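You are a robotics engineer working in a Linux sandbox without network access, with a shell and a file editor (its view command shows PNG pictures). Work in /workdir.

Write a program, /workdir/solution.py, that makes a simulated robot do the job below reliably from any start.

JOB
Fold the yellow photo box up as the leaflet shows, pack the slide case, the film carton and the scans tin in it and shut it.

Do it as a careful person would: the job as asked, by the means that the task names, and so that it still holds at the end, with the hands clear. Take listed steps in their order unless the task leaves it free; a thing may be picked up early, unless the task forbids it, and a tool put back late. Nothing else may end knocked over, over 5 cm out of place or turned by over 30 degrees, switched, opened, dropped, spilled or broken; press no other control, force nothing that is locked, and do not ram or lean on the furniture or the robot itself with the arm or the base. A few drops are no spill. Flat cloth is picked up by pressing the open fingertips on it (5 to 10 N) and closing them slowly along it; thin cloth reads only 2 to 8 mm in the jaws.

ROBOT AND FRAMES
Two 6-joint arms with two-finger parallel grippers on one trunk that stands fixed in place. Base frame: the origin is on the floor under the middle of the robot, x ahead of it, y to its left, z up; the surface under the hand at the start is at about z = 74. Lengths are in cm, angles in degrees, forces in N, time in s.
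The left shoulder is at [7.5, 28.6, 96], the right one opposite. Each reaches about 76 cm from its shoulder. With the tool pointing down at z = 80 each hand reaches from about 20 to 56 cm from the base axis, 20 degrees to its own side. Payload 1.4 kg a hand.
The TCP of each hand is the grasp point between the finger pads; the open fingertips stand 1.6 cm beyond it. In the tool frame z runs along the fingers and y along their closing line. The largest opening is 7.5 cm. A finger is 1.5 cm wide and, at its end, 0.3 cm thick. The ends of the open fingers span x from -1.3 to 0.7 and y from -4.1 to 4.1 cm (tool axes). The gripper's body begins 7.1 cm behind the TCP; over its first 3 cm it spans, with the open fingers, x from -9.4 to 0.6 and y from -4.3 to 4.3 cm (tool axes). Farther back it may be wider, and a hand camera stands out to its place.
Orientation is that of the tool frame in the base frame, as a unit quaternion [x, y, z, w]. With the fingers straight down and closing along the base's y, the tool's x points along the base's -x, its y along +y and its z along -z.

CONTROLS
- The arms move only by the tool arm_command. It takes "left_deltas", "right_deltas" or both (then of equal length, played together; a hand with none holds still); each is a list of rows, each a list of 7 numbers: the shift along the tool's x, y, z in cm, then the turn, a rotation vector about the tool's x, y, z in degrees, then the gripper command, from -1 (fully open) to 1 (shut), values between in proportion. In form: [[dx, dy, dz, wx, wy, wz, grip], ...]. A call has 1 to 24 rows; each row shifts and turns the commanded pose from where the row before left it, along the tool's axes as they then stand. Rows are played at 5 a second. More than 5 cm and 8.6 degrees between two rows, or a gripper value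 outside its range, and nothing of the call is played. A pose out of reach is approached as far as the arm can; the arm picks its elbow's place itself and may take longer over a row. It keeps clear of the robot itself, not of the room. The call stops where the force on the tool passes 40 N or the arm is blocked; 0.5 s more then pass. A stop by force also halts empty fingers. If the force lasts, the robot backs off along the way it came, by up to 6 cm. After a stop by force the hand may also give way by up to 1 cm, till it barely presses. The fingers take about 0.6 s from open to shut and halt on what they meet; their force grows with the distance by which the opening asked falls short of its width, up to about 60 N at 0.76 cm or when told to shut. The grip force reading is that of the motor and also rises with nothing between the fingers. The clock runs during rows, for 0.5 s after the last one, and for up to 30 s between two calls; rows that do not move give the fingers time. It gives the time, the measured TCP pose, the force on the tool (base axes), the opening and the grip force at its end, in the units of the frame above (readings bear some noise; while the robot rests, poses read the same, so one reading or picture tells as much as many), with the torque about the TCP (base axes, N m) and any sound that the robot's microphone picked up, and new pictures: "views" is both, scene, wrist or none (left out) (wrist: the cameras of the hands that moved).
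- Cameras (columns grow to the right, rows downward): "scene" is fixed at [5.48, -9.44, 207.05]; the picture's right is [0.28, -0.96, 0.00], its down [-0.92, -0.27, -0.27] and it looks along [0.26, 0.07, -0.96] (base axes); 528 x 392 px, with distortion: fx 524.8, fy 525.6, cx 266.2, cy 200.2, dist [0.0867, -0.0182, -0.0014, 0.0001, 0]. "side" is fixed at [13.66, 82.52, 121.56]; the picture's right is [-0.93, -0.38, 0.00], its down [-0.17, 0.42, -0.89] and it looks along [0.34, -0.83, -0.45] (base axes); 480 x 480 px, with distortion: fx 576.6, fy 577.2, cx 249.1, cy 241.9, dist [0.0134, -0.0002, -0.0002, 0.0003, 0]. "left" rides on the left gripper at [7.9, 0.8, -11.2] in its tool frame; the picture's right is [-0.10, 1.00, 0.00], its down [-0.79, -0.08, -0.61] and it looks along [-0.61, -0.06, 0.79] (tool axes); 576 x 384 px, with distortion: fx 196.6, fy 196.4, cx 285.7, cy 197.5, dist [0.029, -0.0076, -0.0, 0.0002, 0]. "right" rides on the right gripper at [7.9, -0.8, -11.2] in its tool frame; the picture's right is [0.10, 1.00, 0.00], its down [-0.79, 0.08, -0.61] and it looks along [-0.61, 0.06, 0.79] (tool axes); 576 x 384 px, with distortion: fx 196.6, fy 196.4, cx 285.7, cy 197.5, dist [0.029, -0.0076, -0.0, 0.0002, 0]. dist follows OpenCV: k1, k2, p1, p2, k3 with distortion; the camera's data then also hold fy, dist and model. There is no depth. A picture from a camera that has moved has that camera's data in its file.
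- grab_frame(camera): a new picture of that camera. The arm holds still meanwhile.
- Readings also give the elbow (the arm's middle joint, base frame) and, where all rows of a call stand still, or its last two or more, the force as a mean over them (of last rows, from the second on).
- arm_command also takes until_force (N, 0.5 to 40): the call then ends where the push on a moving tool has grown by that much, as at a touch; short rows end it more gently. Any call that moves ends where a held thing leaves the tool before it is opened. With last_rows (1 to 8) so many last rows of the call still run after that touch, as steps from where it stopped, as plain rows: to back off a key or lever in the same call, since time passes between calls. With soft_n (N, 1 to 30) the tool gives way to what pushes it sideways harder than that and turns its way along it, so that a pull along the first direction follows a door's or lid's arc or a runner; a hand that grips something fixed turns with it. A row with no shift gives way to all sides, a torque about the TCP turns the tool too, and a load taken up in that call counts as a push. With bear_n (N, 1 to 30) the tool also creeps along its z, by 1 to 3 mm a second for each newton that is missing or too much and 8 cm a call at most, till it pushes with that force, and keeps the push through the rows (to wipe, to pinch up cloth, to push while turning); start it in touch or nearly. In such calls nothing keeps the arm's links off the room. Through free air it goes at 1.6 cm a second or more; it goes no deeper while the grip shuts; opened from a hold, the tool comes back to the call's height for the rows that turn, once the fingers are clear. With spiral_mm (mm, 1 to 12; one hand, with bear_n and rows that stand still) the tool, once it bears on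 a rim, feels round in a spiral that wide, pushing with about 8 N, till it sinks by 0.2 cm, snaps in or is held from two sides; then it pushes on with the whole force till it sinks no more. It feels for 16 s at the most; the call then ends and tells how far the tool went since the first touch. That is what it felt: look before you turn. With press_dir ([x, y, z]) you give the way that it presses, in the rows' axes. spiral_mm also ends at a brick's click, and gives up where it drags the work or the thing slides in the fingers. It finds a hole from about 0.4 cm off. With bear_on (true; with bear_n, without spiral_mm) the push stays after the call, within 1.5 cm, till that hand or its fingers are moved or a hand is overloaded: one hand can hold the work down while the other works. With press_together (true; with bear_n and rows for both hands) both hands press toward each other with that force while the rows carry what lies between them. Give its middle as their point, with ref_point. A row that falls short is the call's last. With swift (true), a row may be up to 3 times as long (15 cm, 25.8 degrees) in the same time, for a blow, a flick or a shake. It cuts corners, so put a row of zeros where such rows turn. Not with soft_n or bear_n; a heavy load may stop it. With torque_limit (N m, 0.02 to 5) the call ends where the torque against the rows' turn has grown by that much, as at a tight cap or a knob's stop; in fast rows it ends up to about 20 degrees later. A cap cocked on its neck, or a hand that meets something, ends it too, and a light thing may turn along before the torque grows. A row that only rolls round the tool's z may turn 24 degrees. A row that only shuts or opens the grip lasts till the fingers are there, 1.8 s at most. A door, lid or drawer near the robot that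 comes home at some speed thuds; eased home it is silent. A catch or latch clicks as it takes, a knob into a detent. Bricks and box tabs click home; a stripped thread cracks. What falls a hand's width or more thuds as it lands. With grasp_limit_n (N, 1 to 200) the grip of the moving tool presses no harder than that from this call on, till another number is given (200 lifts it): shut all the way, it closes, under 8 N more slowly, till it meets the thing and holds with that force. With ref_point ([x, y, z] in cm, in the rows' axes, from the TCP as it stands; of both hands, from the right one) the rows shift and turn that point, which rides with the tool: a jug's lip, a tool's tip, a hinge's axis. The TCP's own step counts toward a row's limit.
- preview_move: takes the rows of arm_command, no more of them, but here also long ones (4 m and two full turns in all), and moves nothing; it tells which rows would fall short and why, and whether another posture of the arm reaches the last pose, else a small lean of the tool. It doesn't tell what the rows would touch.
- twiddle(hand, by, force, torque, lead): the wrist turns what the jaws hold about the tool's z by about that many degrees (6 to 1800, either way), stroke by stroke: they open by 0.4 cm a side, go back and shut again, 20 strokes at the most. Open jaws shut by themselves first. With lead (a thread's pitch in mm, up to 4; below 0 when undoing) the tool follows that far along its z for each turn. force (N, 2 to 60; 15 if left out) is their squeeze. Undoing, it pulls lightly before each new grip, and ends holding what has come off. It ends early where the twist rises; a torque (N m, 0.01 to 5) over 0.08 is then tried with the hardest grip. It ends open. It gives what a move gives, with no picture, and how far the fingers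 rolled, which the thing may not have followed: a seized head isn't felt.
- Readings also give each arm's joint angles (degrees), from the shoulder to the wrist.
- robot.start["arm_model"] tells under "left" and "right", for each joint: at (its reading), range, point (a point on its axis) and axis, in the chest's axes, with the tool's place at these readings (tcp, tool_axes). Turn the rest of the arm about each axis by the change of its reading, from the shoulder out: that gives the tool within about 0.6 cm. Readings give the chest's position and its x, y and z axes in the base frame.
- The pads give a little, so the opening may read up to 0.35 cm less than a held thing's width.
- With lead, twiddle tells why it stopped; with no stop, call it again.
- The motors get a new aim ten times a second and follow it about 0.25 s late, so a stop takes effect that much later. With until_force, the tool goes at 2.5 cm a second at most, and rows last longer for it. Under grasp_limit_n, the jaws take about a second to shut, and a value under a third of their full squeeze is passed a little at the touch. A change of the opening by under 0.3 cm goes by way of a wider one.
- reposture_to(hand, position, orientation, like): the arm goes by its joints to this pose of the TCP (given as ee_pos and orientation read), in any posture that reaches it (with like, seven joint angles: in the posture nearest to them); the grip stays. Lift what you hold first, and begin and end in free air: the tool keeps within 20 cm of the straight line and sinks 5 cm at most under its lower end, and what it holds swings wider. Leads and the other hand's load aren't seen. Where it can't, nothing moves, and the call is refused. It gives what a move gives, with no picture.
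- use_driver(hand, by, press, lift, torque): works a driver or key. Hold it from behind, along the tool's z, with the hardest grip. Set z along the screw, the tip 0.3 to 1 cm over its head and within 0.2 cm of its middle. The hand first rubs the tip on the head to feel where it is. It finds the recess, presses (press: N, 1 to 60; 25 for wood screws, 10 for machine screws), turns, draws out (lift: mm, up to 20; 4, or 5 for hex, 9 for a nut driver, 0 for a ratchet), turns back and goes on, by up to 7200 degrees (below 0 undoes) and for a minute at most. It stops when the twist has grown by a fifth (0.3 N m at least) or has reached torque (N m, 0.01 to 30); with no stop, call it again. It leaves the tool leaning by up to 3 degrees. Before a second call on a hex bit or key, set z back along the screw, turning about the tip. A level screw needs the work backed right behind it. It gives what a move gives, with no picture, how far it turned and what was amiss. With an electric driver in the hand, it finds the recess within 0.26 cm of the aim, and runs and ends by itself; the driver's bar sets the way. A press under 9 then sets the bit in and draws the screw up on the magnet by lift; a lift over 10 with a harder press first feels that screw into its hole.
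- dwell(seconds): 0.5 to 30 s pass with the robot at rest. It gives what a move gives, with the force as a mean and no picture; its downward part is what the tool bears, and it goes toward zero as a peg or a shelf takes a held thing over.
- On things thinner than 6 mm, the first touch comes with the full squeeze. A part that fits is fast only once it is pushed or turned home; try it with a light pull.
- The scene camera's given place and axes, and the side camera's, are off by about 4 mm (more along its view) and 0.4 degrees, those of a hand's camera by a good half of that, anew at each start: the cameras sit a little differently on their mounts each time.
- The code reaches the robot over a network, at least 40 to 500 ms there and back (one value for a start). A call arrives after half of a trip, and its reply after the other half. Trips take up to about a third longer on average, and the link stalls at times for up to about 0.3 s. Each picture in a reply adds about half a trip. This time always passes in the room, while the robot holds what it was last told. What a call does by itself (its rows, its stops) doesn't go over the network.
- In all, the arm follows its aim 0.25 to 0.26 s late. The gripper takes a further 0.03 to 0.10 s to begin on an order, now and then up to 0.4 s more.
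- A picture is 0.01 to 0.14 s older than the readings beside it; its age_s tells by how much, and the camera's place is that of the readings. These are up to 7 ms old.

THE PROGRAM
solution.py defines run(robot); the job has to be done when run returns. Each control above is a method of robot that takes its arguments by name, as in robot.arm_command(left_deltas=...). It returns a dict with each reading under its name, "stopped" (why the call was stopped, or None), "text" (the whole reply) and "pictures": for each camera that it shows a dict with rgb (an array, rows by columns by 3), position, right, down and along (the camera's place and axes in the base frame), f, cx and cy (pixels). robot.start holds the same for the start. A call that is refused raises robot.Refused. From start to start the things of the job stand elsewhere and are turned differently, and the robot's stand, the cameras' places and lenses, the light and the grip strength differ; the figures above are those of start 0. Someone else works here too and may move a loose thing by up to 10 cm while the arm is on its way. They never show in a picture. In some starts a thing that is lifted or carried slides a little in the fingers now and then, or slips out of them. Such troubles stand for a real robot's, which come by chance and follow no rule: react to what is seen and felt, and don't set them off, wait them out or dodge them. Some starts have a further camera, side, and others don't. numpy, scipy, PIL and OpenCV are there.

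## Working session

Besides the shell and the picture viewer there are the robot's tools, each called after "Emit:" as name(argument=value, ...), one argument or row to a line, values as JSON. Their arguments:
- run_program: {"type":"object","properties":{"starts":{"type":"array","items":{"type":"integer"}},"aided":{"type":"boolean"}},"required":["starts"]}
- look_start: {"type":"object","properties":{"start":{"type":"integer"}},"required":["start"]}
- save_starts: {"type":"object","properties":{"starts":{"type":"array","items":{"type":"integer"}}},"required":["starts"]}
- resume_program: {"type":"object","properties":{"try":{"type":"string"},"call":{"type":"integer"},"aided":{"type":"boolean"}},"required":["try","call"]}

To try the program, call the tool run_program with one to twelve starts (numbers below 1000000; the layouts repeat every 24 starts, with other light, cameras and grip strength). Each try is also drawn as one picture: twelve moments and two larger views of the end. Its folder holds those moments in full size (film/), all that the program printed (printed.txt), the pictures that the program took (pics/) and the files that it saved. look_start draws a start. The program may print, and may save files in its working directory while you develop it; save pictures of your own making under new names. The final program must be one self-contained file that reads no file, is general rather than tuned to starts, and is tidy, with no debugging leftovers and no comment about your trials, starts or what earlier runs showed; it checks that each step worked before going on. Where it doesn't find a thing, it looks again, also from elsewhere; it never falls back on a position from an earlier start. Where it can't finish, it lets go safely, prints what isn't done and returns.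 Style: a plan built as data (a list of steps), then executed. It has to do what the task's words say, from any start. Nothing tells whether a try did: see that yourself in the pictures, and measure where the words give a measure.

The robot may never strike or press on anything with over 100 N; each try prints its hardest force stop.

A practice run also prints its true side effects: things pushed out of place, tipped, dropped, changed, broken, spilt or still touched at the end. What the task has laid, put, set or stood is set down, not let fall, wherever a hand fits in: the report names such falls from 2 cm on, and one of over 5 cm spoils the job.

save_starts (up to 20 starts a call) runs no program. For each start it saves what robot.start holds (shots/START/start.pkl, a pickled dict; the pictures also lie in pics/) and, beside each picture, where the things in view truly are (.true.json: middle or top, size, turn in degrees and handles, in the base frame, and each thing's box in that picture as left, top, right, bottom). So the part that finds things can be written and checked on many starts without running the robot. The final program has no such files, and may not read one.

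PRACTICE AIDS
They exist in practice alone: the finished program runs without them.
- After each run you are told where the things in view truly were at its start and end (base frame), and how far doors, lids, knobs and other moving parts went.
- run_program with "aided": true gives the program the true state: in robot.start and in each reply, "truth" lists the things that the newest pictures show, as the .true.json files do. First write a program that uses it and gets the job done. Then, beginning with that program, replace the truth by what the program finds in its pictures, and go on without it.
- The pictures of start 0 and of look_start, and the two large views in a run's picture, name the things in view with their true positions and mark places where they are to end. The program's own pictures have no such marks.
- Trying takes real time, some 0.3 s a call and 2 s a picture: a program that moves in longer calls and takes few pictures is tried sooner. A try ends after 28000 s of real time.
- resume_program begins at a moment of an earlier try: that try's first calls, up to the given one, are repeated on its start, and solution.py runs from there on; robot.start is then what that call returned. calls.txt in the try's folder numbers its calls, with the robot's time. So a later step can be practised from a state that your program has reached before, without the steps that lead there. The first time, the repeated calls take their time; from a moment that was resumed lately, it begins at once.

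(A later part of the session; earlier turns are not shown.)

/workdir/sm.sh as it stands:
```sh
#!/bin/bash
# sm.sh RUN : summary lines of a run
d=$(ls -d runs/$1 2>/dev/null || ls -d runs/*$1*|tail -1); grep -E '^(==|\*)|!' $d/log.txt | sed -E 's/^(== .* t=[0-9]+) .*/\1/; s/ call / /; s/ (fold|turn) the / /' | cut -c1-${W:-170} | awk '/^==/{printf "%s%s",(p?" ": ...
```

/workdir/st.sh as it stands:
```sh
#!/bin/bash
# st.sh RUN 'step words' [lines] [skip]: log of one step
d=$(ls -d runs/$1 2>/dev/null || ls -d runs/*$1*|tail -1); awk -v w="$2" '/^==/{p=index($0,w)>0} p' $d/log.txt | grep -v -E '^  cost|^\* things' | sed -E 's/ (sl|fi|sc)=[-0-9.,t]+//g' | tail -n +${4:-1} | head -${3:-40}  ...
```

```bash
cd /workdir; cat src/g_kmove.py
```

```text
# ---------------------------------------------------------------- moving the box and the things
class Mover(Worker):
    """Slides the box to where the arms can work on it, and picks up and sets down the things."""

    def fits(self, places, angles=None):
        """Whether the card is clear of the leaflet and, where it stands up, of the robot's beam."""
        rim = self.card(angles, parts=['rim'])[::6]
        p, R = frame(places)
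        points = p[:, None] + rim @ transposed(R)
        return (self.leaflet_gap(points) > 1.5).all(1) & ((points[..., 0] > 18) | (rim[:, 2] < 2)).all(1)

    def raised_sides(self):
        return [side for side in ('left side', 'right side') if self.angle(side) > 45]

    def serves(self, stroke, place, angles=None, limit=BEARABLE - 2):
        """Whether a stroke can be done well with the box at this place, once the things are out of the way."""
        return self.supported(stroke, place) and self.consider(stroke, frame(place), self.things, angles)[0] < limit

    def find_place(self, steps):
        """The place for the box that serves the longest run of the coming steps, with room for error.

        All places are rated roughly, then the best ones in full.  A flat blank is only slid a little, for one step.
        """
        here, states, gains, rated = self.belief['box'], [{}], [], []
        costs, going = norm((PLACES - here) / [20, 20, 45]) + 1.5 * norm((PLACES - MIDST) / [8, 6, 12]), self.fits(PLACES)
        if not self.raised_sides():
            steps, costs, going = steps[:1], norm((PLACES - here) / 3), going & (abs(PLACES[:, 2] - here[2]) <= 2.5)
        for k, step in enumerate(steps):
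            states.append({**states[-1], **step.leaves})
            cost = np.full(len(PLACES), 25.0)
            going[going] = self.supported(step.stroke, PLACES[going]) & self.fits(PLACES[going], states[-1])
            if going.any():
                cost[going] = np.minimum(step.stroke.rough_costs(PLACES[going]), 25)
            going &= cost < BEARABLE - 2
            steady = uniform_filter(cost.reshape([len(axis) for axis in AXES]), 3, mode='nearest').ravel()
            gains.append(going * 0.93 ** k * (4 - np.minimum(steady, 12) / 4))
        gains = np.array(gains)
        while gains[0].any():
            i = np.where(gains[0] > 0, costs - gains.sum(0), np.inf).argmin()
            if i in rated:
                return PLACES[i]
            rated.append(i)
            run, passable = 0, self.fits(np.linspace(here, PLACES[i], 6)[2:]).all()
            while (passable and run < len(steps) and gains[run, i]
                   and self.serves(steps[run].stroke, PLACES[i], states[run], BEARABLE - (4.5 if run else 2))):
                run += 1
            if run < len(steps) and gains[run, i]:
                gains[run:, norm((PLACES - PLACES[i]) / [2.5, 3.5, 7]) < 1] = 0
        raise Failed('there is no place for the box where the arms can do that')

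    def relocate(self, steps):
        """Clears the things away and slides the box, so that the first of the steps is within reach."""
        self.let_go()
        self.search([thing for thing in self.things if thing.packed is None])
        stroke, here = steps[0].stroke, self.belief['box'].copy()
        stays = self.serves(stroke, here)
        place = here if stays else self.find_place(steps)
        p, R = frame(np.linspace(here, place, 8))
        swept = p[:, None] + self.card()[::5] @ transposed(R)
        arm = self.consider(stroke, frame(place), self.things)[3].reshape(-1, 3)
        busy = cKDTree(np.vstack([*swept, arm[arm[:, 2] < TABLE + 7]])[:, :2])
        for thing in self.things:
            if thing.packed is None and busy.query(self.body(thing)[:, :2])[0].min() < 3:
                self.set_aside(thing, busy)
        for _ in range(0 if stays else 4):
            self.carry(place)
            off = (self.belief['box'] - place) / [1.5, 1.5, 5 if self.raised_sides() else np.inf]
            if norm(off) < 1 and self.serves(stroke, self.belief['box']):
                break

    def carry(self, place):
        """Takes the box by a raised side wall and slides it toward a place (x, y, yaw), as far as one grip allows."""
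        here = self.belief['box'].copy()
        strokes = [carry_stroke(side, self.angle(side)) for side in self.raised_sides()]
        for share, limit in ((1, 5), (0.7, 5), (1, BEARABLE), (0.7, BEARABLE), (0.45, BEARABLE), (0.25, BEARABLE)):
            places = np.linspace(here, here + share * (place - here), 5)
            options = [self.grip_for(stroke, hand, places) for stroke in strokes for hand in HANDS]
            cost, hand, i, spheres, stroke = min(options, key=lambda option: option[0], default=[np.inf] * 5)
            if cost < limit:
                break
        else:
            p, R = frame(here)
            way = (place - here) * [1, 1, 0]
            return self.drag(p + grid([-5, 0, 5], [-4, 3, 10], CARD) @ R.T, unit(way) * min(norm(way), 10), 'box')
        stroke.hand, stroke.stance = hand, stroke.stances[i]
        self.make_way(OTHER[hand], spheres)
        self.come_over(stroke)
        self.trace(stroke, stroke.ways[1])
        self.arms.grip(hand, 0.0, rows=4, grasp_limit_n=12)
        p, R, _ = stroke.poses(frame(places[1:, None]), stroke.ways[1])
        self.arms.follow(hand, p, R, speed=10, spin=25, rest=1)
        self.belief.expect('box', places[-1], [0.8, 0.8, 3])
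        self.trace(stroke, stroke.ways[::-1], rest=1)
        self.look(hand)

    def grip_for(self, stroke, hand, places):
        """The best stance in which the hand can take the box through places: cost, hand, stance, spheres, stroke."""
        p, R, _ = stroke.poses(frame(places[0]), stroke.ways, stroke.stances)
        numbers, costs, _ = postures(hand, p, R, 4.5, stroke.costs, self.room(stroke.touched))
        p, R, _ = stroke.poses(frame(places), stroke.ways[1], stroke.stances[numbers])
        cost, _, i, spheres, _ = choose(p, R, np.full(len(places), 4.5), costs, self.room([*PANELS, *self.things]), hands=[hand])
        return cost, hand, None if i is None else numbers[i], spheres, stroke

    def drag(self, spots, way, what):
        """Presses the shut fingertips on one of the spots and slides the box or the thing under them along a way."""
        spot, tilt, bearing, twist = grid(np.arange(len(spots)), [0, 20, 35, 48], np.arange(0, 360, 30), np.arange(0, 360, 45)).T
        R = turn(np.c_[cosd(bearing), sind(bearing), 0 * bearing], tilt) @ turn(Z, twist) @ DOWN
        p = (spots[spot.astype(int)] - R @ (TIP * Z))[:, None] + [5 * Z, 0 * Z, way / 2, way]
        R = np.repeat(R[:, None], 4, 1)
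        cost, hand, i, spheres, _ = choose(p, R, np.zeros(4), (tilt / 25) ** 2, self.room(PANELS if what == 'box' else [what]))
        if hand is None:
            raise Failed('it cannot be reached')
        p, R = p[i], R[i]
        self.make_way(OTHER[hand], spheres)
        self.go(hand, p[0], R[0])
        self.arms.grip(hand, 0.0, rows=3, grasp_limit_n=25)
        self.arms.settle(hand, p[1] + Z, R[1])
        self.arms.follow(hand, p[1:], R[1:], pushes=np.outer([0, 3, 3], unit(way)) - 9 * Z, points=p[1:] + R[1:] @ (TIP * Z), speed=4)
        self.arms.follow(hand, p[3] + 6 * Z, R[3], rest=1)
        if what == 'box':
            self.belief.expect('box', self.belief['box'] + way, [2, 2, 8])
            self.look(hand)
        else:
            self.search([what])

    def set_aside(self, thing, busy):
        """Puts a thing on a free spot of the table, away from the busy points and handy for the right hand."""
        for _ in range(4):
            spots = grid(np.arange(24, 60, 2.0), np.arange(-50, 50, 2.0), 0)
            free = busy.query(spots[:, :2])[0]
            good = (free > 7.5) & (self.table.outside(spots) < -5) & (self.leaflet_gap(spots) > 9)
            for other in self.things:
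                good &= other is thing or other.packed is not None or norm((spots - other.place)[:, :2]) > 10
            costs = np.maximum(14 - free, 0) / 2.5 + norm((spots - [35, -27, 0]) / 16) + norm((spots - thing.place)[:, :2]) / 30
            costs += 2 * (self.table.outside(spots) > -7) + np.maximum(norm(spots - [6, -30, 0]) - 44, 0) / 2
            best = np.flatnonzero(good)[np.argsort(costs[good])][:120]
            best = np.r_[best[:6], best[6::5]]
            spot, yaw = grid(best, np.arange(0, 360, 30)).T
            if len(best) and self.transfer(thing, spots[spot.astype(int)] + np.outer(yaw, Z), costs[spot.astype(int)]):
                return
            self.drag(thing.at(thing.place, thing.size * Z), 9 * unit(([35, -20, 0] - thing.place) * [1, 1, 0]), thing)
        raise Failed(f'the {thing.name} cannot be moved out of the way')

    def plan_transfer(self, thing, targets, costs, floor):
        """The cheapest way to take a thing to one of the targets: hand, grasp, target, carrying height and spheres."""
        gp, gR, skew, grasp_costs = grasps(thing)
        room, best = self.room([thing], slack=0.7), (np.inf,) + (None,) * 5
        targets = np.c_[targets[:, :2], thing.place[2] + (targets[:, 2] - thing.place[2] + 180) % 360 - 180]
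        routes = np.linspace(thing.place, targets, 9, axis=1)
        for height in (7.3, 12) if floor else (4.8, 7.3, 12):
            clear = room.tree.query(thing.at(routes, thing.body[::23], height))[0].min((1, 2)) > 0.9
            for hand in HANDS:
                p, R = frame(thing.place + np.outer(skew, Z))
                p, R = (p + apply(R, gp))[:, None] + np.outer([height, 0], Z), np.repeat((R @ gR)[:, None], 2, 1)
                numbers, pick_costs, _ = postures(hand, p, R, OPEN, grasp_costs, room)
                k, t = grid(np.arange(min(len(numbers), 26)), np.flatnonzero(clear)).astype(int).T
                p, R = frame(routes[t][:, [0, 4, 8, 8]])
                p = p + apply(R, gp[numbers[k], None]) + np.outer([height] * 3 + [floor], Z)
                cost, _, i, spheres, _ = choose(p, R @ gR[numbers[k], None], np.full(4, thing.size[1] + 1), pick_costs[k] + costs[t], room, hands=[hand])
                if cost < best[0]:
                    g = numbers[k[i]]
                    best = cost, hand, (gp[g], gR[g], skew[g]), routes[t[i], -1], height, spheres
            if best[1]:
                break
        return best[1:]

    def transfer(self, thing, targets, costs, floor=0.0):
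        """Picks a thing up and sets it down at the best of the targets (x, y, yaw); gives False if none can be reached."""
        hand, grasp, target, height, spheres = self.plan_transfer(thing, targets, costs, floor)
        if hand is None:
            return False

        def pose(places, lift):
            p, R = frame(places)
            return p + R @ grasp[0] + lift * Z, R @ grasp[1]

        self.make_way(OTHER[hand], spheres)
        self.go(hand, *pose(thing.place + grasp[2] * Z, height))
        self.arms.grip(hand, OPEN, rows=4)
        planned, box = thing.place, self.belief['box'].copy()
        self.spot(hand, thing)
        if norm((thing.place - planned) / [3, 3, 20]) > 1:
            raise Failed(f'the {thing.name} has moved')
        start, lying = thing.place + grasp[2] * Z, CARD * self.in_box(thing.place)
        self.arms.settle(hand, *pose(start, thing.size[2] + 0.3))
        self.arms.follow(hand, *pose(start, lying), speed=4, rest=1)
        self.arms.grip(hand, 0.0, rows=6, grasp_limit_n=22)
        width = self.arms.gap(hand)
        if abs(width - thing.size[1] + 0.15) > 0.6:
            raise Failed(f'the {thing.name} is not in the jaws')
        self.arms.follow(hand, *pose(np.linspace(start, target, 7), height), speed=10, spin=30, rest=1)
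        self.keeps(hand, thing, width)
        if floor:
            self.look(hand)
            target = self.in_room(self.in_box_frame(target, box))
        self.arms.settle(hand, *pose(target, min(height - 0.7, 5.5)))
        for _ in range(4):
            self.keeps(hand, thing, width)
            above = self.lower(hand, *pose(target, floor))
            if above < 1.3:
                break
            self.arms.follow(hand, *pose(target, floor + above + 1))
            target = target + 0.7 * self.way_out(thing, target, above)
            self.arms.settle(hand, *pose(target, floor + above + 1))
        self.arms.grip(hand, min(width + 1.1, OPEN), rows=4)
        self.arms.follow(hand, *pose(target, height), rest=1)
        thing.place = target
        self.spot(hand, thing)
        return True

    def lower(self, hand, p, R):
        """Goes down toward a pose until what the hand holds bears on something; gives the height that is left."""
        for _ in range(4):
            stopped = self.arms.follow(hand, p - 0.6 * Z, R, speed=2.5, rest=1, until_force=7.0)
            above = (self.arms.pose(hand)[0] - p)[2]
            if above < 0.5 or not stopped:
                break
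            self.arms.shift(hand, -0.5 * Z, speed=2)
            self.arms.wait(0.5)
            if above - (self.arms.pose(hand)[0] - p)[2] < 0.2:
                break
        return (self.arms.pose(hand)[0] - p)[2]

    def way_out(self, thing, place, above):
        """Which way a thing has to go that has come to rest so far above the floor."""
        outline = Outline(thing.at(place, thing.corners))
        others = [self.body(other) for other in self.things if other is not thing and other.size[2] > above - 0.8]
        p, R = self.belief.box()
        card = self.card()
        points = np.vstack([*others, p + card[card[:, 2] > 1] @ R.T])
        return unit((place - points[outline.outside(points).argmin()]) * [1, 1, 0])

    def keeps(self, hand, thing, width):
        if self.arms.gap(hand) < width - 0.7:
            raise Failed(f'the {thing.name} slipped out of the jaws')

    def in_box_frame(self, place, box=None):
        box = self.belief['box'] if box is None else box
        return (place - box) @ turn(Z, box[2])

    def in_room(self, places):
        return self.belief['box'] + places @ self.belief.box()[1].T

    def in_box(self, place):
        return (abs(self.in_box_frame(place)[:2]) < [8.65, 7.65]).all()

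    def spot(self, hand, thing):
        """Takes a close look at a thing through the camera of the hand that is over it."""
        view = self.view(hand)
        self.belief.fit(view)
        view.eye, view.axes = self.belief.camera(view)
        height, width = view.clear.shape
        rays = view.rays(grid(np.arange(1, height, 3), np.arange(1, width, 3))[:, ::-1]) @ view.axes.T
        eye = self.belief.camera_in_box(view)[0]
        depth = card_depth(panel_poses(self.belief.angles()), eye, rays @ self.belief.box()[1])
        hidden = np.isfinite(depth) & (eye[2] + np.nan_to_num(depth, posinf=0) * rays[:, 2] > thing.size[2] + 0.4)
        hidden = cv2.resize(hidden.reshape(len(range(1, height, 3)), -1).astype(np.float32), (width, height))
        place, merit = thing.fit(Colours(view, self.things), thing.place, 3, CARD * self.in_box(thing.place), hidden)
        if merit < 0.3:
            raise Failed(f'the {thing.name} is not where it was')
        thing.place = place

    def slots(self, thing):
        """Free places for a thing in the box frame and their costs; the slots may be mirrored either way."""
        places, packed = grid(np.arange(-5, 5.05, 0.1), np.arange(-4, 4.6, 0.1), thing.slot[2]), [t for t in self.things if t.packed is not None]

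        def misplaced(thing, places, mirror):
            return norm((places - thing.slot * mirror - [0, 0.3, 0])[..., :2]) ** 2

        mirrors = grid([-1, 1], [-1, 1], 1)
        misfits = np.array([sum(misplaced(other, other.packed, mirror) for other in packed) for mirror in mirrors])
        costs = 3 * np.min([misplaced(thing, places, mirror) for mirror in mirrors[misfits < misfits.min() + 6]], 0)
        beyond = (abs(thing.at(places, thing.corners)[..., :2] - [0, 0.3]) - [6.7, 5.4]).max((1, 2))
        costs += np.where((beyond < 0.8) & (costs < 8), 12 * np.maximum(beyond, 0) ** 2, np.inf)
        for other in packed:
            theirs = other.at(other.packed, other.corners)
            apart = np.maximum(Outline(theirs).beyond(thing.at(places, thing.corners)),
                               Outline(thing.corners).beyond((theirs - places[:, None] * [1, 1, 0]) @ turn(Z, places[:, 2])))
            costs += np.where(apart > 0.3, 12 * np.maximum(1.4 - apart, 0) ** 2, np.inf)
        picked = []
        for i in np.argsort(costs)[:np.isfinite(costs).sum()]:
            if len(picked) < 24 and all(norm((places[i] - places[j]) / [1, 1, 45]) > 0.55 for j in picked):
                picked.append(i)
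        which, yaw = grid(picked, np.arange(0, 360, 30 if thing.round else 180)).T
        return places[which.astype(int)] + np.outer(yaw, Z), costs[which.astype(int)]

    def pack(self, thing):
        """Sets a thing down on the floor of the box, by way of a handier spot on the table if need be."""
        self.let_go()
        self.watch(self.view('scene'))
        self.within_reach(pack_stroke(), self.things)
        for _ in range(4):
            places, costs = self.slots(thing)
            if not self.transfer(thing, self.in_room(places), costs, CARD):
                p, R = self.belief.box()
                self.set_aside(thing, cKDTree((p + self.card()[::5] @ R.T)[:, :2]))
            elif (abs(thing.at(self.in_box_frame(thing.place), thing.corners)[:, :2] - [0, 0.3]) < [7.4, 6.3]).all():
                thing.packed = self.in_box_frame(thing.place)
                return
        raise Failed(f'the {thing.name} does not lie well in the box')
```

```bash
cd /workdir; for s in 27 32; do echo "#### $s"; ./sm.sh 048_start$s; done
```

```text
#### 27
* things sl[57.3 -27.0 -99.8]e[0.1 -0.3 0.2] fi[66.9 -15.3 -1.4]e[0.1 -0.0 0.6] sc[41.0 -25.3 0.0]e[0.1 -0.1 -67.0]
* box [40.0 -0.3 -16.3] leaflet [65.3 17.3 8.0] edge [27, 27, 27] 2s
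== right side up 7 t=4 == left side up 41 t=82
* things sl[57.6 -26.8 -99.8]e[0.4 -0.1 0.2] fi[67.2 -15.2 0.0]e[0.4 0.1 2.0] sc[41.3 -25.1 0.0]e[0.4 0.1 -67.0]
* place [44 4 15] 6s
* aside scans tin right [36.0 -34.0 0.0] 4.8 tilt 0 skew 0
* spot sl[57.6 -26.8 -99.8]e[0.4 -0.1 0.2] fi[67.2 -15.2 0.0]e[0.4 0.1 2.0] sc[41.8 -25.0 0.0]e[0.9 0.2 -67.0]
* spot sl[57.6 -26.8 -99.8]e[0.4 -0.1 0.2] fi[67.2 -15.2 0.0]e[0.4 0.1 2.0] sc[36.0 -33.7 0.0]e[0.8 0.1 -67.0]
* carried [44.4 3.3 16.4]
== lift the edge of the inner wall 100 t=210 == left back ear in 117 t=242 == right back ear in 129 t=268 == left front ear in 141 t=292 == right front ear in 154 t=321
* things sl[57.7 -26.9 -99.8]e[0.5 -0.2 0.2] fi[67.3 -15.2 0.0]e[0.5 0.1 2.0] sc[35.6 -34.0 0.0]e[0.4 -0.2 -67.0]
* place [37 6 -5] 8s
* carried [37.4 5.9 -6.8]
== front wall up 179 t=378 == set the left side upright 193 t=407 == set the right side upright 205 t=430 == roll the inner wall over the ears 218 t=456
219 r [-4.3 10.0 4.8] F[-1 1 -1] g0.0 !right hand out of reach, approached as far as the arm can: row 4 (row 4: the arm would meet the other arm; sho 
* decide 0 FW=89 WT=75 IW=103 
* decide 0 FW=89 WT=75 IW=103 
* decide 0 FW=88 WT=75 IW=103 
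* decide 0 FW=89 WT=76 IW=103 
* RECOVER Failed('the tabs did not click')
* things sl[57.9 -26.9 -99.8]e[0.7 -0.2 0.2] fi[67.4 -15.2 0.0]e[0.6 0.1 2.0] sc[35.8 -34.0 0.0]e[0.6 -0.2 -67.0]
* decide 0 FW=89 WT=79 IW=107 
* decide 0 FW=87 WT=75 IW=103 
* decide 0 FW=89 WT=76 IW=103 
* RECOVER Failed('the tabs did not click')
* things sl[57.9 -26.9 -99.8]e[0.7 -0.2 0.2] fi[67.5 -15.2 0.0]e[0.7 0.1 2.0] sc[35.8 -34.0 0.0]e[0.6 -0.2 -67.0]
* decide 0 FW=89 WT=79 IW=107 
* decide 0 FW=88 WT=75 IW=103 
* decide 0 FW=88 WT=76 IW=103 
* RECOVER Failed('the tabs did not click')
* things sl[58.0 -26.9 -99.8]e[0.8 -0.2 0.2] fi[67.6 -15.2 0.0]e[0.8 0.1 2.0] sc[35.9 -34.0 0.0]e[0.7 -0.2 -67.0]
* decide 1 FW=52 WT=39 IW=70 
* RECOVER Failed('the inner wall does not stay in')
* things sl[58.0 -26.9 -99.8]e[0.8 -0.2 0.2] fi[67.6 -15.2 0.0]e[0.8 0.1 2.0] sc[35.9 -34.0 0.0]e[0.7 -0.2 -67.0]
359 r a-0.3 I[-0.8 1.4] O[0.3 1.4] r0 F[2 0 28] g1.1 !heard: click, click WT=91 IW=88 B=37.6,7.2,-2
* decide 0 FW=89 WT=76 IW=103 
== left wing up 362 t=689
* things sl[58.0 -26.9 -99.8]e[0.8 -0.2 0.2] fi[67.6 -15.2 0.0]e[0.8 0.1 2.0] sc[36.0 -34.0 0.0]e[0.8 -0.2 -67.0]
* place [50 2 20] 1s
* carried [50.5 2.2 20.2]
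== right wing up 405 t=787 == flap up 446 t=872 == back wall up 474 t=921
* things sl[58.1 -26.9 -99.8]e[0.9 -0.2 0.2] fi[67.6 -15.2 0.0]e[0.8 0.1 2.0] sc[36.0 -34.0 0.0]e[0.8 -0.2 -67.0]
* place [37 6 0] 1s
* carried [37.0 6.2 -0.3]
== pack the slide case 506 t=991
* pack slide case right [-3.6 0.8 -90.0] 7.3 tilt 24 skew 0
* spot sl[58.6 -26.2 -99.8]e[1.4 0.5 0.2] fi[67.7 -15.2 0.0]e[0.9 0.1 2.0] sc[36.0 -34.0 0.0]e[0.8 -0.2 -67.0]
* spot sl[33.1 7.1 -88.1]e[0.8 1.3 0.9] fi[67.7 -15.2 0.0]e[0.9 0.1 2.0] sc[36.0 -34.0 0.0]e[0.8 -0.2 -67.0]
== pack the film carton 526 t=1030
* pack film carton right [3.6 3.4 -0.0] 7.3 tilt 40 skew 0
* spot fi[68.5 -15.0 -1.4]e[1.7 0.3 0.6] sc[36.1 -34.0 0.0]e[0.9 -0.2 -67.0]
* spot fi[41.9 9.7 1.8]e[2.8 0.3 0.8] sc[36.1 -34.0 0.0]e[0.9 -0.2 -67.0]
* pack film carton left [3.6 -2.8 0.0] 7.3 tilt 8 skew 0
* spot fi[40.1 9.5 0.4]e[1.0 0.1 -0.6] sc[36.1 -34.0 0.0]e[0.9 -0.2 -67.0]
* RECOVER Failed('the box was not seen')
== END 554 t=1089
Stopped: the box was not seen. Not done: pack the film carton; pack the scans tin; shut the lid
#### 32
* things sl[71.0 -15.7 59.1]e[-0.5 -0.3 0.1] fi[61.3 -9.8 50.6]e[-0.3 -0.0 0.6] sc[39.4 -4.9 0.0]e[-0.5 -0.1 42.0]
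* box [46.3 20.5 12.3] leaflet [72.0 25.0 -0.9] edge [32, 32, 32] 2s
== right side up 7 t=4 == left side up 45 t=82
* things sl[71.0 -15.8 60.5]e[-0.5 -0.4 1.5] fi[61.2 -9.9 52.0]e[-0.4 -0.1 2.0] sc[39.3 -4.9 0.0]e[-0.6 -0.1 42.0]
* place [49 10 25] 5s
* aside film carton right [40.0 -26.0 30.0] 4.8 tilt 32 skew 0
* spot sl[71.0 -15.8 60.5]e[-0.5 -0.4 1.5] fi[61.4 -10.1 50.6]e[-0.2 -0.3 0.6] sc[39.3 -4.9 0.0]e[-0.6 -0.1 42.0]
* spot sl[71.0 -15.8 60.5]e[-0.5 -0.4 1.5] fi[40.5 -26.0 30.0]e[-0.4 -0.3 0.0] sc[39.3 -4.9 0.0]e[-0.6 -0.1 42.0]
* aside scans tin right [50.0 -30.0 0.0] 4.8 tilt 0 skew 0
* spot sl[71.0 -15.8 60.5]e[-0.5 -0.4 1.5] fi[40.5 -26.0 30.0]e[-0.4 -0.3 0.0] sc[39.5 -4.9 0.0]e[-0.4 -0.1 42.0]
* spot sl[71.0 -15.8 60.5]e[-0.5 -0.4 1.5] fi[40.5 -26.0 30.0]e[-0.4 -0.3 0.0] sc[49.9 -30.0 0.0]e[-0.5 0.1 41.0]
* carried [49.7 10.5 24.9]
== lift the edge of the inner wall 129 t=247 == left back ear in 159 t=296 == right back ear in 170 t=319 == left front ear in 177 t=334 == right front ear in 191 t=361
* things sl[70.6 -15.8 59.1]e[-0.9 -0.4 0.1] fi[40.0 -25.9 30.9]e[-0.9 -0.2 0.9] sc[49.4 -30.2 0.0]e[-1.0 -0.1 41.0]
* place [43 0 -15] 7s
* aside film carton right [38.0 -34.0 0.0] 4.8 tilt 0 skew 0
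* spot sl[70.6 -15.8 59.1]e[-0.9 -0.4 0.1] fi[40.1 -26.0 29.5]e[-0.8 -0.3 -0.5] sc[49.4 -30.2 0.0]e[-1.0 -0.1 41.0]
* spot sl[70.6 -15.8 59.1]e[-0.9 -0.4 0.1] fi[38.0 -33.9 0.0]e[-0.9 0.0 0.0] sc[49.4 -30.2 0.0]e[-1.0 -0.1 41.0]
* carried [43.6 -0.2 -17.3]
== front wall up 228 t=436 == set the left side upright 242 t=464 == set the right side upright 254 t=485 == roll the inner wall over the ears 260 t=495
283 r a0.1 I[-0.6 1.6] O[0.4 1.6] r1 F[1 -2 25] g0.9 !heard: click, click LS=89 RS=89 WT=80 IW=100 BW=-1 B=43.6,-0.1,-14,t1
* decide 0 FW=90 WT=77 IW=105 
== left wing up 286 t=535
* things sl[70.7 -15.7 59.1]e[-0.8 -0.3 0.1] fi[38.0 -34.0 2.8]e[-0.9 -0.1 2.8] sc[49.6 -30.2 0.0]e[-0.8 -0.1 41.0]
* place [52 0 15] 0s
* carried [52.6 -0.0 13.3]
* carried [52.6 0.0 16.3]
== right wing up 343 t=645
380 l a-0.0 I[-3.2 0.6] O[-2.7 1.0] r45 F[-1 -1 8] g0.7 !stopped in row 15 (left hand): the arm was blocked; the commanded pose is now the measured one RW=149 B=51.4,-0.7
== flap up 384 t=712 == back wall up 413 t=758
* things sl[70.9 -15.7 60.5]e[-0.6 -0.3 1.5] fi[38.2 -34.2 2.8]e[-0.7 -0.3 2.8] sc[49.7 -30.3 0.0]e[-0.7 -0.2 41.0]
* place [43 4 -10] 1s
* carried [43.4 4.0 -10.2]
== pack the slide case 445 t=823
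* pack slide case None None None None
* aside slide case None None None None
* drag [-8.9 -1.1 -0.0]
* things sl[60.7 -17.1 60.5]e[-0.8 -0.4 1.5] fi[38.2 -34.2 2.8]e[-0.7 -0.3 2.8] sc[49.7 -30.3 0.0]e[-0.7 -0.2 41.0]
* aside slide case right [40.0 -24.0 0.0] 4.8 tilt 32 skew 0
* spot sl[60.9 -16.9 59.1]e[-0.6 -0.2 0.1] fi[38.2 -34.2 2.8]e[-0.7 -0.3 2.8] sc[49.7 -30.3 0.0]e[-0.7 -0.2 41.0]
* spot sl[40.7 -23.8 0.0]e[-0.6 0.0 0.0] fi[38.2 -34.2 2.8]e[-0.7 -0.3 2.8] sc[49.7 -30.3 0.0]e[-0.7 -0.2 41.0]
* pack slide case right [-3.6 0.8 90.0] 7.3 tilt 8 skew 0
* spot sl[40.7 -23.8 0.0]e[-0.6 0.0 0.0] fi[38.2 -34.2 2.8]e[-0.7 -0.3 2.8] sc[49.7 -30.3 0.0]e[-0.7 -0.2 41.0]
* spot sl[39.5 5.5 81.9]e[-0.9 0.7 -0.1] fi[38.2 -34.2 2.8]e[-0.7 -0.3 2.8] sc[49.7 -30.3 0.0]e[-0.7 -0.2 41.0]
== pack the film carton 480 t=889
* pack film carton right [3.6 -2.8 0.0] 7.3 tilt 8 skew 0
* spot fi[38.3 -34.0 0.0]e[-0.6 -0.1 0.0] sc[49.8 -30.2 0.0]e[-0.6 -0.1 41.0]
* spot fi[46.1 0.3 -9.4]e[-0.6 -0.1 -0.4] sc[49.8 -30.2 0.0]e[-0.6 -0.1 41.0]
== pack the scans tin 496 t=920
* pack scans tin right [3.1 3.2 150.0] 7.3 tilt 16 skew 0
* spot sc[50.1 -30.5 0.0]e[-0.3 -0.4 41.0]
* spot sc[47.0 7.1 140.7]e[-0.4 0.8 40.7]
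* pack scans tin left [3.7 3.2 60.0] 7.3 tilt 24 skew 0
* spot sc[47.7 5.9 140.7]e[0.3 -0.4 40.7]
* RECOVER Failed('the box was not seen')
== END 526 t=983
Stopped: the box was not seen. Not done: pack the scans tin; shut the lid
```

```bash
cd /workdir; cat src/g_job.py
```

```text
# ---------------------------------------------------------------- the robot at the table
AXES = np.arange(25, 54, 1.5), np.arange(-20, 29, 2.0), np.arange(-45, 61, 5.0)
PLACES = grid(*AXES)          # where the box may be slid to
MIDST = np.array([38, 5, 0])  # where the two arms work together best
LOOKOUTS = [('right', (32, -28, 100)), ('right', (48, -15, 98)), ('left', (42, 15, 100))]
BEARABLE = 9                  # the highest cost at which a stroke is still tried


class Worker:
    """Looks, gets about and moves the fingers along strokes."""

    def __init__(self, robot):
        self.robot = robot
        self.belief = Belief(robot.start)
        self.arms = Arms(robot, self.belief)
        self.things, self.table, self.leaflet = make_things(), None, None
        self.holding, self.away = None, Z

    # ----- looking
    def angle(self, hinge):
        return self.belief[hinge][0]

    def view(self, name):
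        view = View(name, self.robot.grab_frame(camera=name)['pictures'][name], self.belief.mounts[name])
        self.belief.expect((name, 'play'), 0)
        view.eye, view.axes = self.belief.camera(view)
        for hand in HANDS:
            view.hide(self.arms.spheres(hand), RADII + (0.6 if hand == name else 1.5))
            if hand != name:
                pivots = chain(hand, self.arms.joints(hand))[0]
                view.hide(np.vstack([np.linspace(pivots[i], pivots[i + 1], 7) for i in (1, 2)]), np.full(14, 6.5))
        return view

    def look(self, name, *hinges):
        """Brings the estimate of the box up to date from one camera; the named hinges may be anywhere."""
        view = self.view(name)
        if not self.belief.fit(view, hinges):
            kept = self.belief.x.copy(), self.belief.cov.copy()
            place = find_box(view, self.belief.angles(), self.belief['box'], (12.5, 12.5, 32))
            self.belief.expect('box', place, [1.2, 1.2, 4])
            if not self.belief.fit(view, hinges):
                self.belief.x, self.belief.cov = kept
                raise Failed('the box was not seen')
        view.eye, view.axes = self.belief.camera(view)
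        return view

    def watch(self, view):
        """Brings the places of the loose things up to date from a view; those that it does not show stay as they are."""
        colours, loose = Colours(view, self.things), [thing for thing in self.things if thing.packed is None]
        options = [[(None, 0.65)] + [(place, merit) for place, merit in thing.candidates(colours)
                                     if merit > 0.65 and self.table.outside(place) < 6 and self.leaflet_gap(place) > 0]
                   for thing in loose]

        def merit(choice):
            places = [place[:2] for place, _ in choice if place is not None]
            return sum(merit for _, merit in choice) - 9 * sum(norm(a - b) < 3 for a, b in combinations(places, 2))

        for thing, (place, _) in zip(loose, max(product(*options), key=merit)):
            if place is not None:
                thing.place = place

    def search(self, things):
        """Looks for things from above and then through the hands' cameras, until all of them are seen."""
        for thing in things:
            thing.place = None
        for hand in HANDS:
            self.park(hand)
        self.watch(self.view('scene'))
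        for hand, p in LOOKOUTS:
            if any(thing.place is None for thing in things):
                self.go(hand, np.array(p, float), DOWN)
                self.arms.wait(0.5)
                self.watch(self.view(hand))
                self.park(hand)
        for thing in things:
            if thing.place is None:
                raise Failed(f'the {thing.name} was not found')

    def survey(self):
        """Finds the box, the table, the leaflet and the things."""
        views = [self.view(hand) for hand in HANDS]
        for hand in HANDS:
            self.arms.swing(hand, PARK[hand])
        self.belief.expect('box', find_box(self.view('scene'), {}, (40, 10, 0), (22.5, 30, 56)), [1.2, 1.2, 3])
        scene = self.look('scene')
        for view in views:
            self.belief.fit(view)
            view.eye, view.axes = self.belief.camera(view)
        self.table, (p, R) = find_table(scene, self.belief['box']), self.belief.box()
        card = p + self.card(parts=['face'])[::3] @ R.T
        for view in (*views, scene):
            view.hide(card, np.full(len(card), 2.0))
        self.leaflet = find_leaflet([*views, scene], self.table, p)
        self.search(self.things)

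    # ----- what stands about
    def leaflet_gap(self, points):
        """How far points lie from the leaflet, seen from above."""
        local = (points[..., :2] - self.leaflet[:2]) @ turn(Z, self.leaflet[2])[:2, :2]
        return np.maximum(-local[..., 0], abs(local[..., 1]) - 22)

    def card(self, angles=None, skip=(), parts=('face', 'rim')):
        """Points of the card in the box frame, with some hinges at other angles."""
        poses = panel_poses({**self.belief.angles(), **(angles or {})})
        return np.vstack([card_points(poses, part, [n for n in PANELS if n == 'base' or n not in skip]) for part in parts])

    def body(self, thing, box=None):
        """Points of a thing in the room."""
        if thing.packed is None:
            return np.zeros((0, 3)) if thing.place is None else thing.at(thing.place, thing.body)
        p, R = box or self.belief.box()
        return p + thing.at(thing.packed, thing.body, CARD - TABLE) @ R.T

    def room(self, skip=(), states=(None,), box=None, slack=0.0):
        """What stands about, without the panels and things to skip, with the card in each of some states."""
        p, R = box = box or self.belief.box()
        card = np.vstack([self.card(angles, skip) for angles in states])
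        leaflet = leaflet_face(np.linspace(-22, 22, 30)[:, None], np.linspace(0, 1.03, 20)) - X
        points = [p + card[card[:, 2] > 0.9] @ R.T, frame(self.leaflet)[0] + leaflet @ frame(self.leaflet)[1].T]
        return Room(np.vstack(points + [self.body(thing, box) for thing in self.things if thing not in skip]), slack)

    # ----- getting about
    def route(self, hand, q):
        """The postures that lead to q, by a detour where the straight way is not clear, and how much room they lack."""
        room, other, start = self.room(), self.arms.spheres(OTHER[hand]), self.arms.joints(hand)

        def raised(joints, height):
            p, R = tool_pose(hand, joints)
            return joints_for(hand, p + height * Z, R)[0]

        def clearance(route):
            ways = np.vstack([np.linspace(a, b, 12) for a, b in zip(route, route[1:])])
            spheres = arm_spheres(hand, joints_for(hand, *self.belief.true_pose(hand, ways))[0], self.arms.gap(hand))
            gaps = np.minimum(np.minimum(room.gap(spheres), arms_gap(spheres, other) - 1), spheres[..., 2].min(1) - TABLE - 1)
            wanted = np.interp(np.arange(len(gaps)), [0, 4, len(gaps) - 5, len(gaps) - 1], [gaps[0] - 0.3, 2, 2, gaps[-1] - 0.3])
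            return (gaps - np.minimum(wanted, 2)).min()

        ups = [(raised(start, height), raised(q, height)) for height in (5, 10, 16)]
        detours = [[]] + [way for a, b in ups for way in ([(a + b) / 2], [a], [b], [a, b])]
        detours += [[PARK[hand]]] + [[a, PARK[hand], b] for a, b in ups]
        routes = [[start, *detour, q] for detour in sorted(detours, key=len)
                  if all(joints_for(hand, *tool_pose(hand, v))[1] > 1 for v in detour)]
        best = next((route for route in routes if clearance(route) >= 0), None) or max(routes, key=clearance)
        return best[1:], -clearance(best)

    def travel(self, hand, q):
        """Takes the arm to a posture; the other arm makes way where it must and can."""
        (route, lack), other = self.route(hand, q), OTHER[hand]
        if lack > 0.5 and other != self.holding and abs(self.arms.joints(other) - PARK[other]).max() > 5:
            aside, lack_aside = self.route(other, PARK[other])
            if lack_aside < lack:
                for posture in aside:
                    self.arms.swing(other, posture)
                route, _ = self.route(hand, q)
        for posture in route:
            self.arms.swing(hand, posture)

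    def go(self, hand, p, R):
        self.belief.expect((hand, 'play'), 0)
        self.travel(hand, self.belief.reading_for(hand, p, R))

    def park(self, hand):
        if abs(self.arms.joints(hand) - PARK[hand]).max() > 5:
            self.travel(hand, PARK[hand])

    def make_way(self, hand, spheres):
        """Parks the hand if it is near where the other arm is going to be."""
        if arms_gap(self.arms.spheres(hand), spheres) < 6:
            self.park(hand)

    def withdraw(self):
        """Lets go of everything and takes both hands away."""
        self.let_go()
        self.arms.leaning.clear()
        for hand in HANDS:
            if self.arms.pose(hand)[0][2] < TABLE + 9:
                if self.arms.gap(hand) > 0.2:
                    self.arms.grip(hand, min(self.arms.gap(hand) + 2, OPEN), rows=4)
                self.arms.shift(hand, 8 * Z, speed=6)
        for hand in sorted(HANDS, key=lambda hand: -HANDS[hand] * self.arms.pose(hand)[0][1]):
            self.park(hand)

    def recover(self):
        """Takes the hands away and finds the box and the loose things anew."""
        self.withdraw()
        self.belief.loosen('box', [1.5, 1.5, 5])
        self.look('scene')
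        self.search([thing for thing in self.things if thing.packed is None])

    # ----- holding the box and working on it
    def hold(self, hand, holds, which):
        """Keeps the box in place for the other hand."""
        (p, R), away = holds.poses(self.belief.box(), which), self.belief.box()[1] @ holds.away
        self.make_way(OTHER[hand], arm_spheres(hand, joints_for(hand, p + np.outer([0, 7], away), R)[0], holds.gap))
        self.go(hand, p + 7 * away, R)
        self.arms.grip(hand, holds.gap, rows=3, grasp_limit_n=25)
        if holds.touched:
            self.confirm(hand)
            p, R = holds.poses(self.belief.box(), which)
            self.arms.settle(hand, p + 2 * away, R)
        self.arms.follow(hand, [p + away, p], [R, R], speed=12)
        self.holding, self.away = hand, away
        if holds.push:
            stopped = self.arms.follow(hand, p, R, pushes=self.belief.box()[1] @ holds.push, points=p + R @ (TIP * Z), rest=1)
            self.arms.leaning.add(hand)
        else:
            stopped = self.arms.bear(hand, 17)
        if stopped:
            raise Failed('the box could not be held')

    def let_go(self):
        if self.holding:
            hand, self.holding = self.holding, None
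            self.arms.shift(hand, 9 * self.away, speed=15)
            self.arms.leaning.discard(hand)

    def confirm(self, hand):
        """Looks whether the box is about where the hand went for it."""
        before = self.belief['box'].copy()
        self.look(hand)
        if norm((self.belief['box'] - before) / [3, 3, 9]) > 1:
            raise Failed('the box has moved')

    def consider(self, stroke, box, skip=(), angles=None, held=None):
        """The best choice of hand, stance and hold for a stroke; held gives the spheres of a hand that holds already."""
        p, R, _ = stroke.poses(box, stroke.ways, stroke.stances)
        task = p, R, stroke.ways[:, 4], stroke.stance_costs(box), self.room([*stroke.touched, *skip], [angles], box)
        if held is not None:
            return choose(*task, lambda hand: ([0], np.zeros(1), held[None, None]), set(stroke.hands) - {self.holding})
        if not stroke.holds:
            return choose(*task, hands=stroke.hands)
        states = [{**(angles or {}), **later} for later in ({}, *stroke.later)]
        holds, room = stroke.holds, self.room([*stroke.holds.touched, *skip], states, box)
        p, R = holds.poses(box)
        return choose(*task, lambda hand: postures(hand, p[:, None], R[:, None], holds.gap, holds.costs, room), stroke.hands)

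    def supported(self, stroke, places):
        """Whether the table is under the box and the fingertips that bear on it."""
        p, R = frame(places)
        return self.table.outside(p[..., None, :] + stroke.feet() @ transposed(R)).max(-1) < 0

    def within_reach(self, stroke, skip=()):
        """Gives the choice for a stroke with the box where it is."""
        choice = self.consider(stroke, self.belief.box(), skip)
        if choice[0] > BEARABLE or not self.supported(stroke, self.belief['box']):
            raise OutOfReach(stroke)
        return choice

    def take_stance(self, stroke):
        """Lets one hand hold the box if the stroke needs it, and brings the other over the stroke's start."""
        box, cost, which = self.belief.box(), np.inf, None
        if self.holding and stroke.holds and norm(stroke.holds.poses(box)[0] - self.arms.pose(self.holding)[0]).min() < 2:
            cost, hand, i, spheres, _ = self.consider(stroke, box, held=self.arms.spheres(self.holding))
        if cost > 3:
            self.let_go()
            cost, hand, i, spheres, which = self.within_reach(stroke)
        stroke.hand, stroke.stance = hand, stroke.stances[i]
        if which is not None:
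            self.hold(OTHER[hand], stroke.holds, which)
        elif not self.holding:
            self.make_way(OTHER[hand], spheres)
        self.come_over(stroke)

    def come_over(self, stroke):
        p, R, _ = stroke.poses(self.belief.box(), stroke.ways[0])
        self.go(stroke.hand, p[0], R[0])
        self.arms.grip(stroke.hand, stroke.ways[0, 4], rows=3, grasp_limit_n=30)
        self.confirm(stroke.hand)

    def course(self, stroke, ways, pushes=None, gaps=None, at=0 * Z):
        """What the arms need to follow ways; pushes are (along, out, up) in N, at so far from the fingertip."""
        box, ways = self.belief.box(), np.atleast_2d(ways)
        p, R, tips = stroke.poses(box, ways)
        if pushes is not None:
            pushes = np.broadcast_to(pushes, tips.shape) @ (box[1] @ stroke.axes).T
        return stroke.hand, p, R, ways[:, 4] if gaps is None else gaps, pushes, tips + box[1] @ stroke.axes @ at

    def trace(self, stroke, ways, pushes=None, gaps=None, at=0 * Z, **options):
        """Takes the fingers through ways."""
        return self.arms.follow(*self.course(stroke, ways, pushes, gaps, at), **options)

    def approach(self, stroke, way):
        p, R, _ = stroke.poses(self.belief.box(), way)
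        self.arms.settle(stroke.hand, p[0], R[0], way[4])

    def insist(self, stroke, way, push, **options):
        """Pushes on toward a way until the fingertip is there; gives the push that it took."""
        push = np.array(push, float)
        for _ in range(3):
            self.trace(stroke, way, push, rest=1, **options)
            miss = way[:3] - self.way(stroke, way[5])[:3]
            if miss @ unit(push) < 0.25:
                break
            push += np.clip(3 * miss, -2, 2)
        return push

    def set_down(self, stroke, way):
        """Lowers the fingertips until they bear on the card or the table."""
        for height in (1, 0.15, -0.1, -0.35, -0.6):
            self.trace(stroke, way + [0, 0, height, 0, 0, 0], speed=8 if height == 1 else 3, rest=height < 1)
            if height < 1 and self.arms.force(stroke.hand)[2] > 7:
                break

    def way(self, stroke, finger):
        return stroke.way_of(self.belief.box(), self.arms.pose(stroke.hand), self.arms.gap(stroke.hand), finger)
```

```bash
cd /workdir; W=200 ./st.sh 048_start27 'pack the film' 60; echo; W=200 ./st.sh 048_start32 'pack the scans' 60 16
```

```text
== pack the film carton call 526 t=1030 LS=89 RS=89 LFE=90 RFE=90 LBE=92 RBE=85 FW=90 WT=90 IW=89 BW=37 FLAP=58 LW=92 RW=95
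* pack film carton right [3.6 3.4 -0.0] 7.3 tilt 40 skew 0
529 r [30.2 -22.0 9.4] F[4 1 -1] g7.5 
* spot fi[68.5 -15.0 -1.4]e[1.7 0.3 0.6] sc[36.1 -34.0 0.0]e[0.9 -0.2 -67.0]
531 r [31.2 -21.8 6.4] F[-7 -2 0] g7.5 
532 r [31.1 -21.9 2.2] F[-0 -0 2] g7.5 
533 r [31.2 -21.9 2.1] F[-7 -1 -0] g3.7
534 r [5.3 2.1 9.5] F[-3 -3 -0] g3.7
535 r [3.7 3.3 9.5] F[-2 -4 0] g3.7
536 look right moved [-0.0 -0.0 -0.1] err [1.0 0.4 0.8] 186
537 r [3.7 3.4 7.7] F[1 -1 1] g3.7
538 r [3.7 3.5 1.9] F[-3 -3 5] g3.7
539 r [3.7 3.6 1.9] F[1 0 2] g4.8 
540 r [3.7 3.5 9.2] F[1 1 -1] g4.8 
* spot fi[41.9 9.7 1.8]e[2.8 0.3 0.8] sc[36.1 -34.0 0.0]e[0.9 -0.2 -67.0]
* pack film carton left [3.6 -2.8 0.0] 7.3 tilt 8 skew 0
545 l [4.7 3.7 9.1] F[1 -1 0] g7.5 
* spot fi[40.1 9.5 0.4]e[1.0 0.1 -0.6] sc[36.1 -34.0 0.0]e[0.9 -0.2 -67.0]
547 l [3.1 3.6 5.8] F[3 -2 -0] g7.5 
548 l [3.3 4.0 2.1] F[1 0 2] g7.5 RS=90 LBE=89 RBE=84 BW=24 LID=0 B=35.7,5.1,0
549 l [3.4 3.9 2.0] F[0 2 2] g4.1 RBE=93 B=35.5,4.8,-2
550 l [3.4 -2.8 9.0] F[-4 2 -0] g4.0 RS=89 RBE=85 B=36.8,-3.2,8,z81.0
* RECOVER Failed('the box was not seen')

* pack scans tin left [3.7 3.2 60.0] 7.3 tilt 24 skew 0
515 l [3.1 4.1 8.1] F[-2 -0 1] g7.4 
* spot sc[47.7 5.9 140.7]e[0.3 -0.4 40.7]
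517 l [4.4 3.2 3.0] F[-1 0 2] g7.4 RS=90 RBE=91 BW=31 B=43.7,3.5,-10
518 l [4.1 3.1 2.6] F[4 -1 -1] g7.4 RBE=92
519 l [4.5 2.8 3.0] F[-1 -0 -2] g7.4 RBE=96 BW=32 B=43.8,3.4,-10
520 l [4.1 3.1 1.2] F[-1 1 2] g7.4 RBE=92
521 l [4.3 3.0 1.0] F[-0 0 3] g5.2 RBE=93 BW=33 B=43.3,2.8,-14
522 l [3.6 3.2 8.1] F[-5 1 -1] g5.2 RS=89 RBE=83 B=42.9,10.6,-95,z80.6,t3
* RECOVER Failed('the box was not seen')
```

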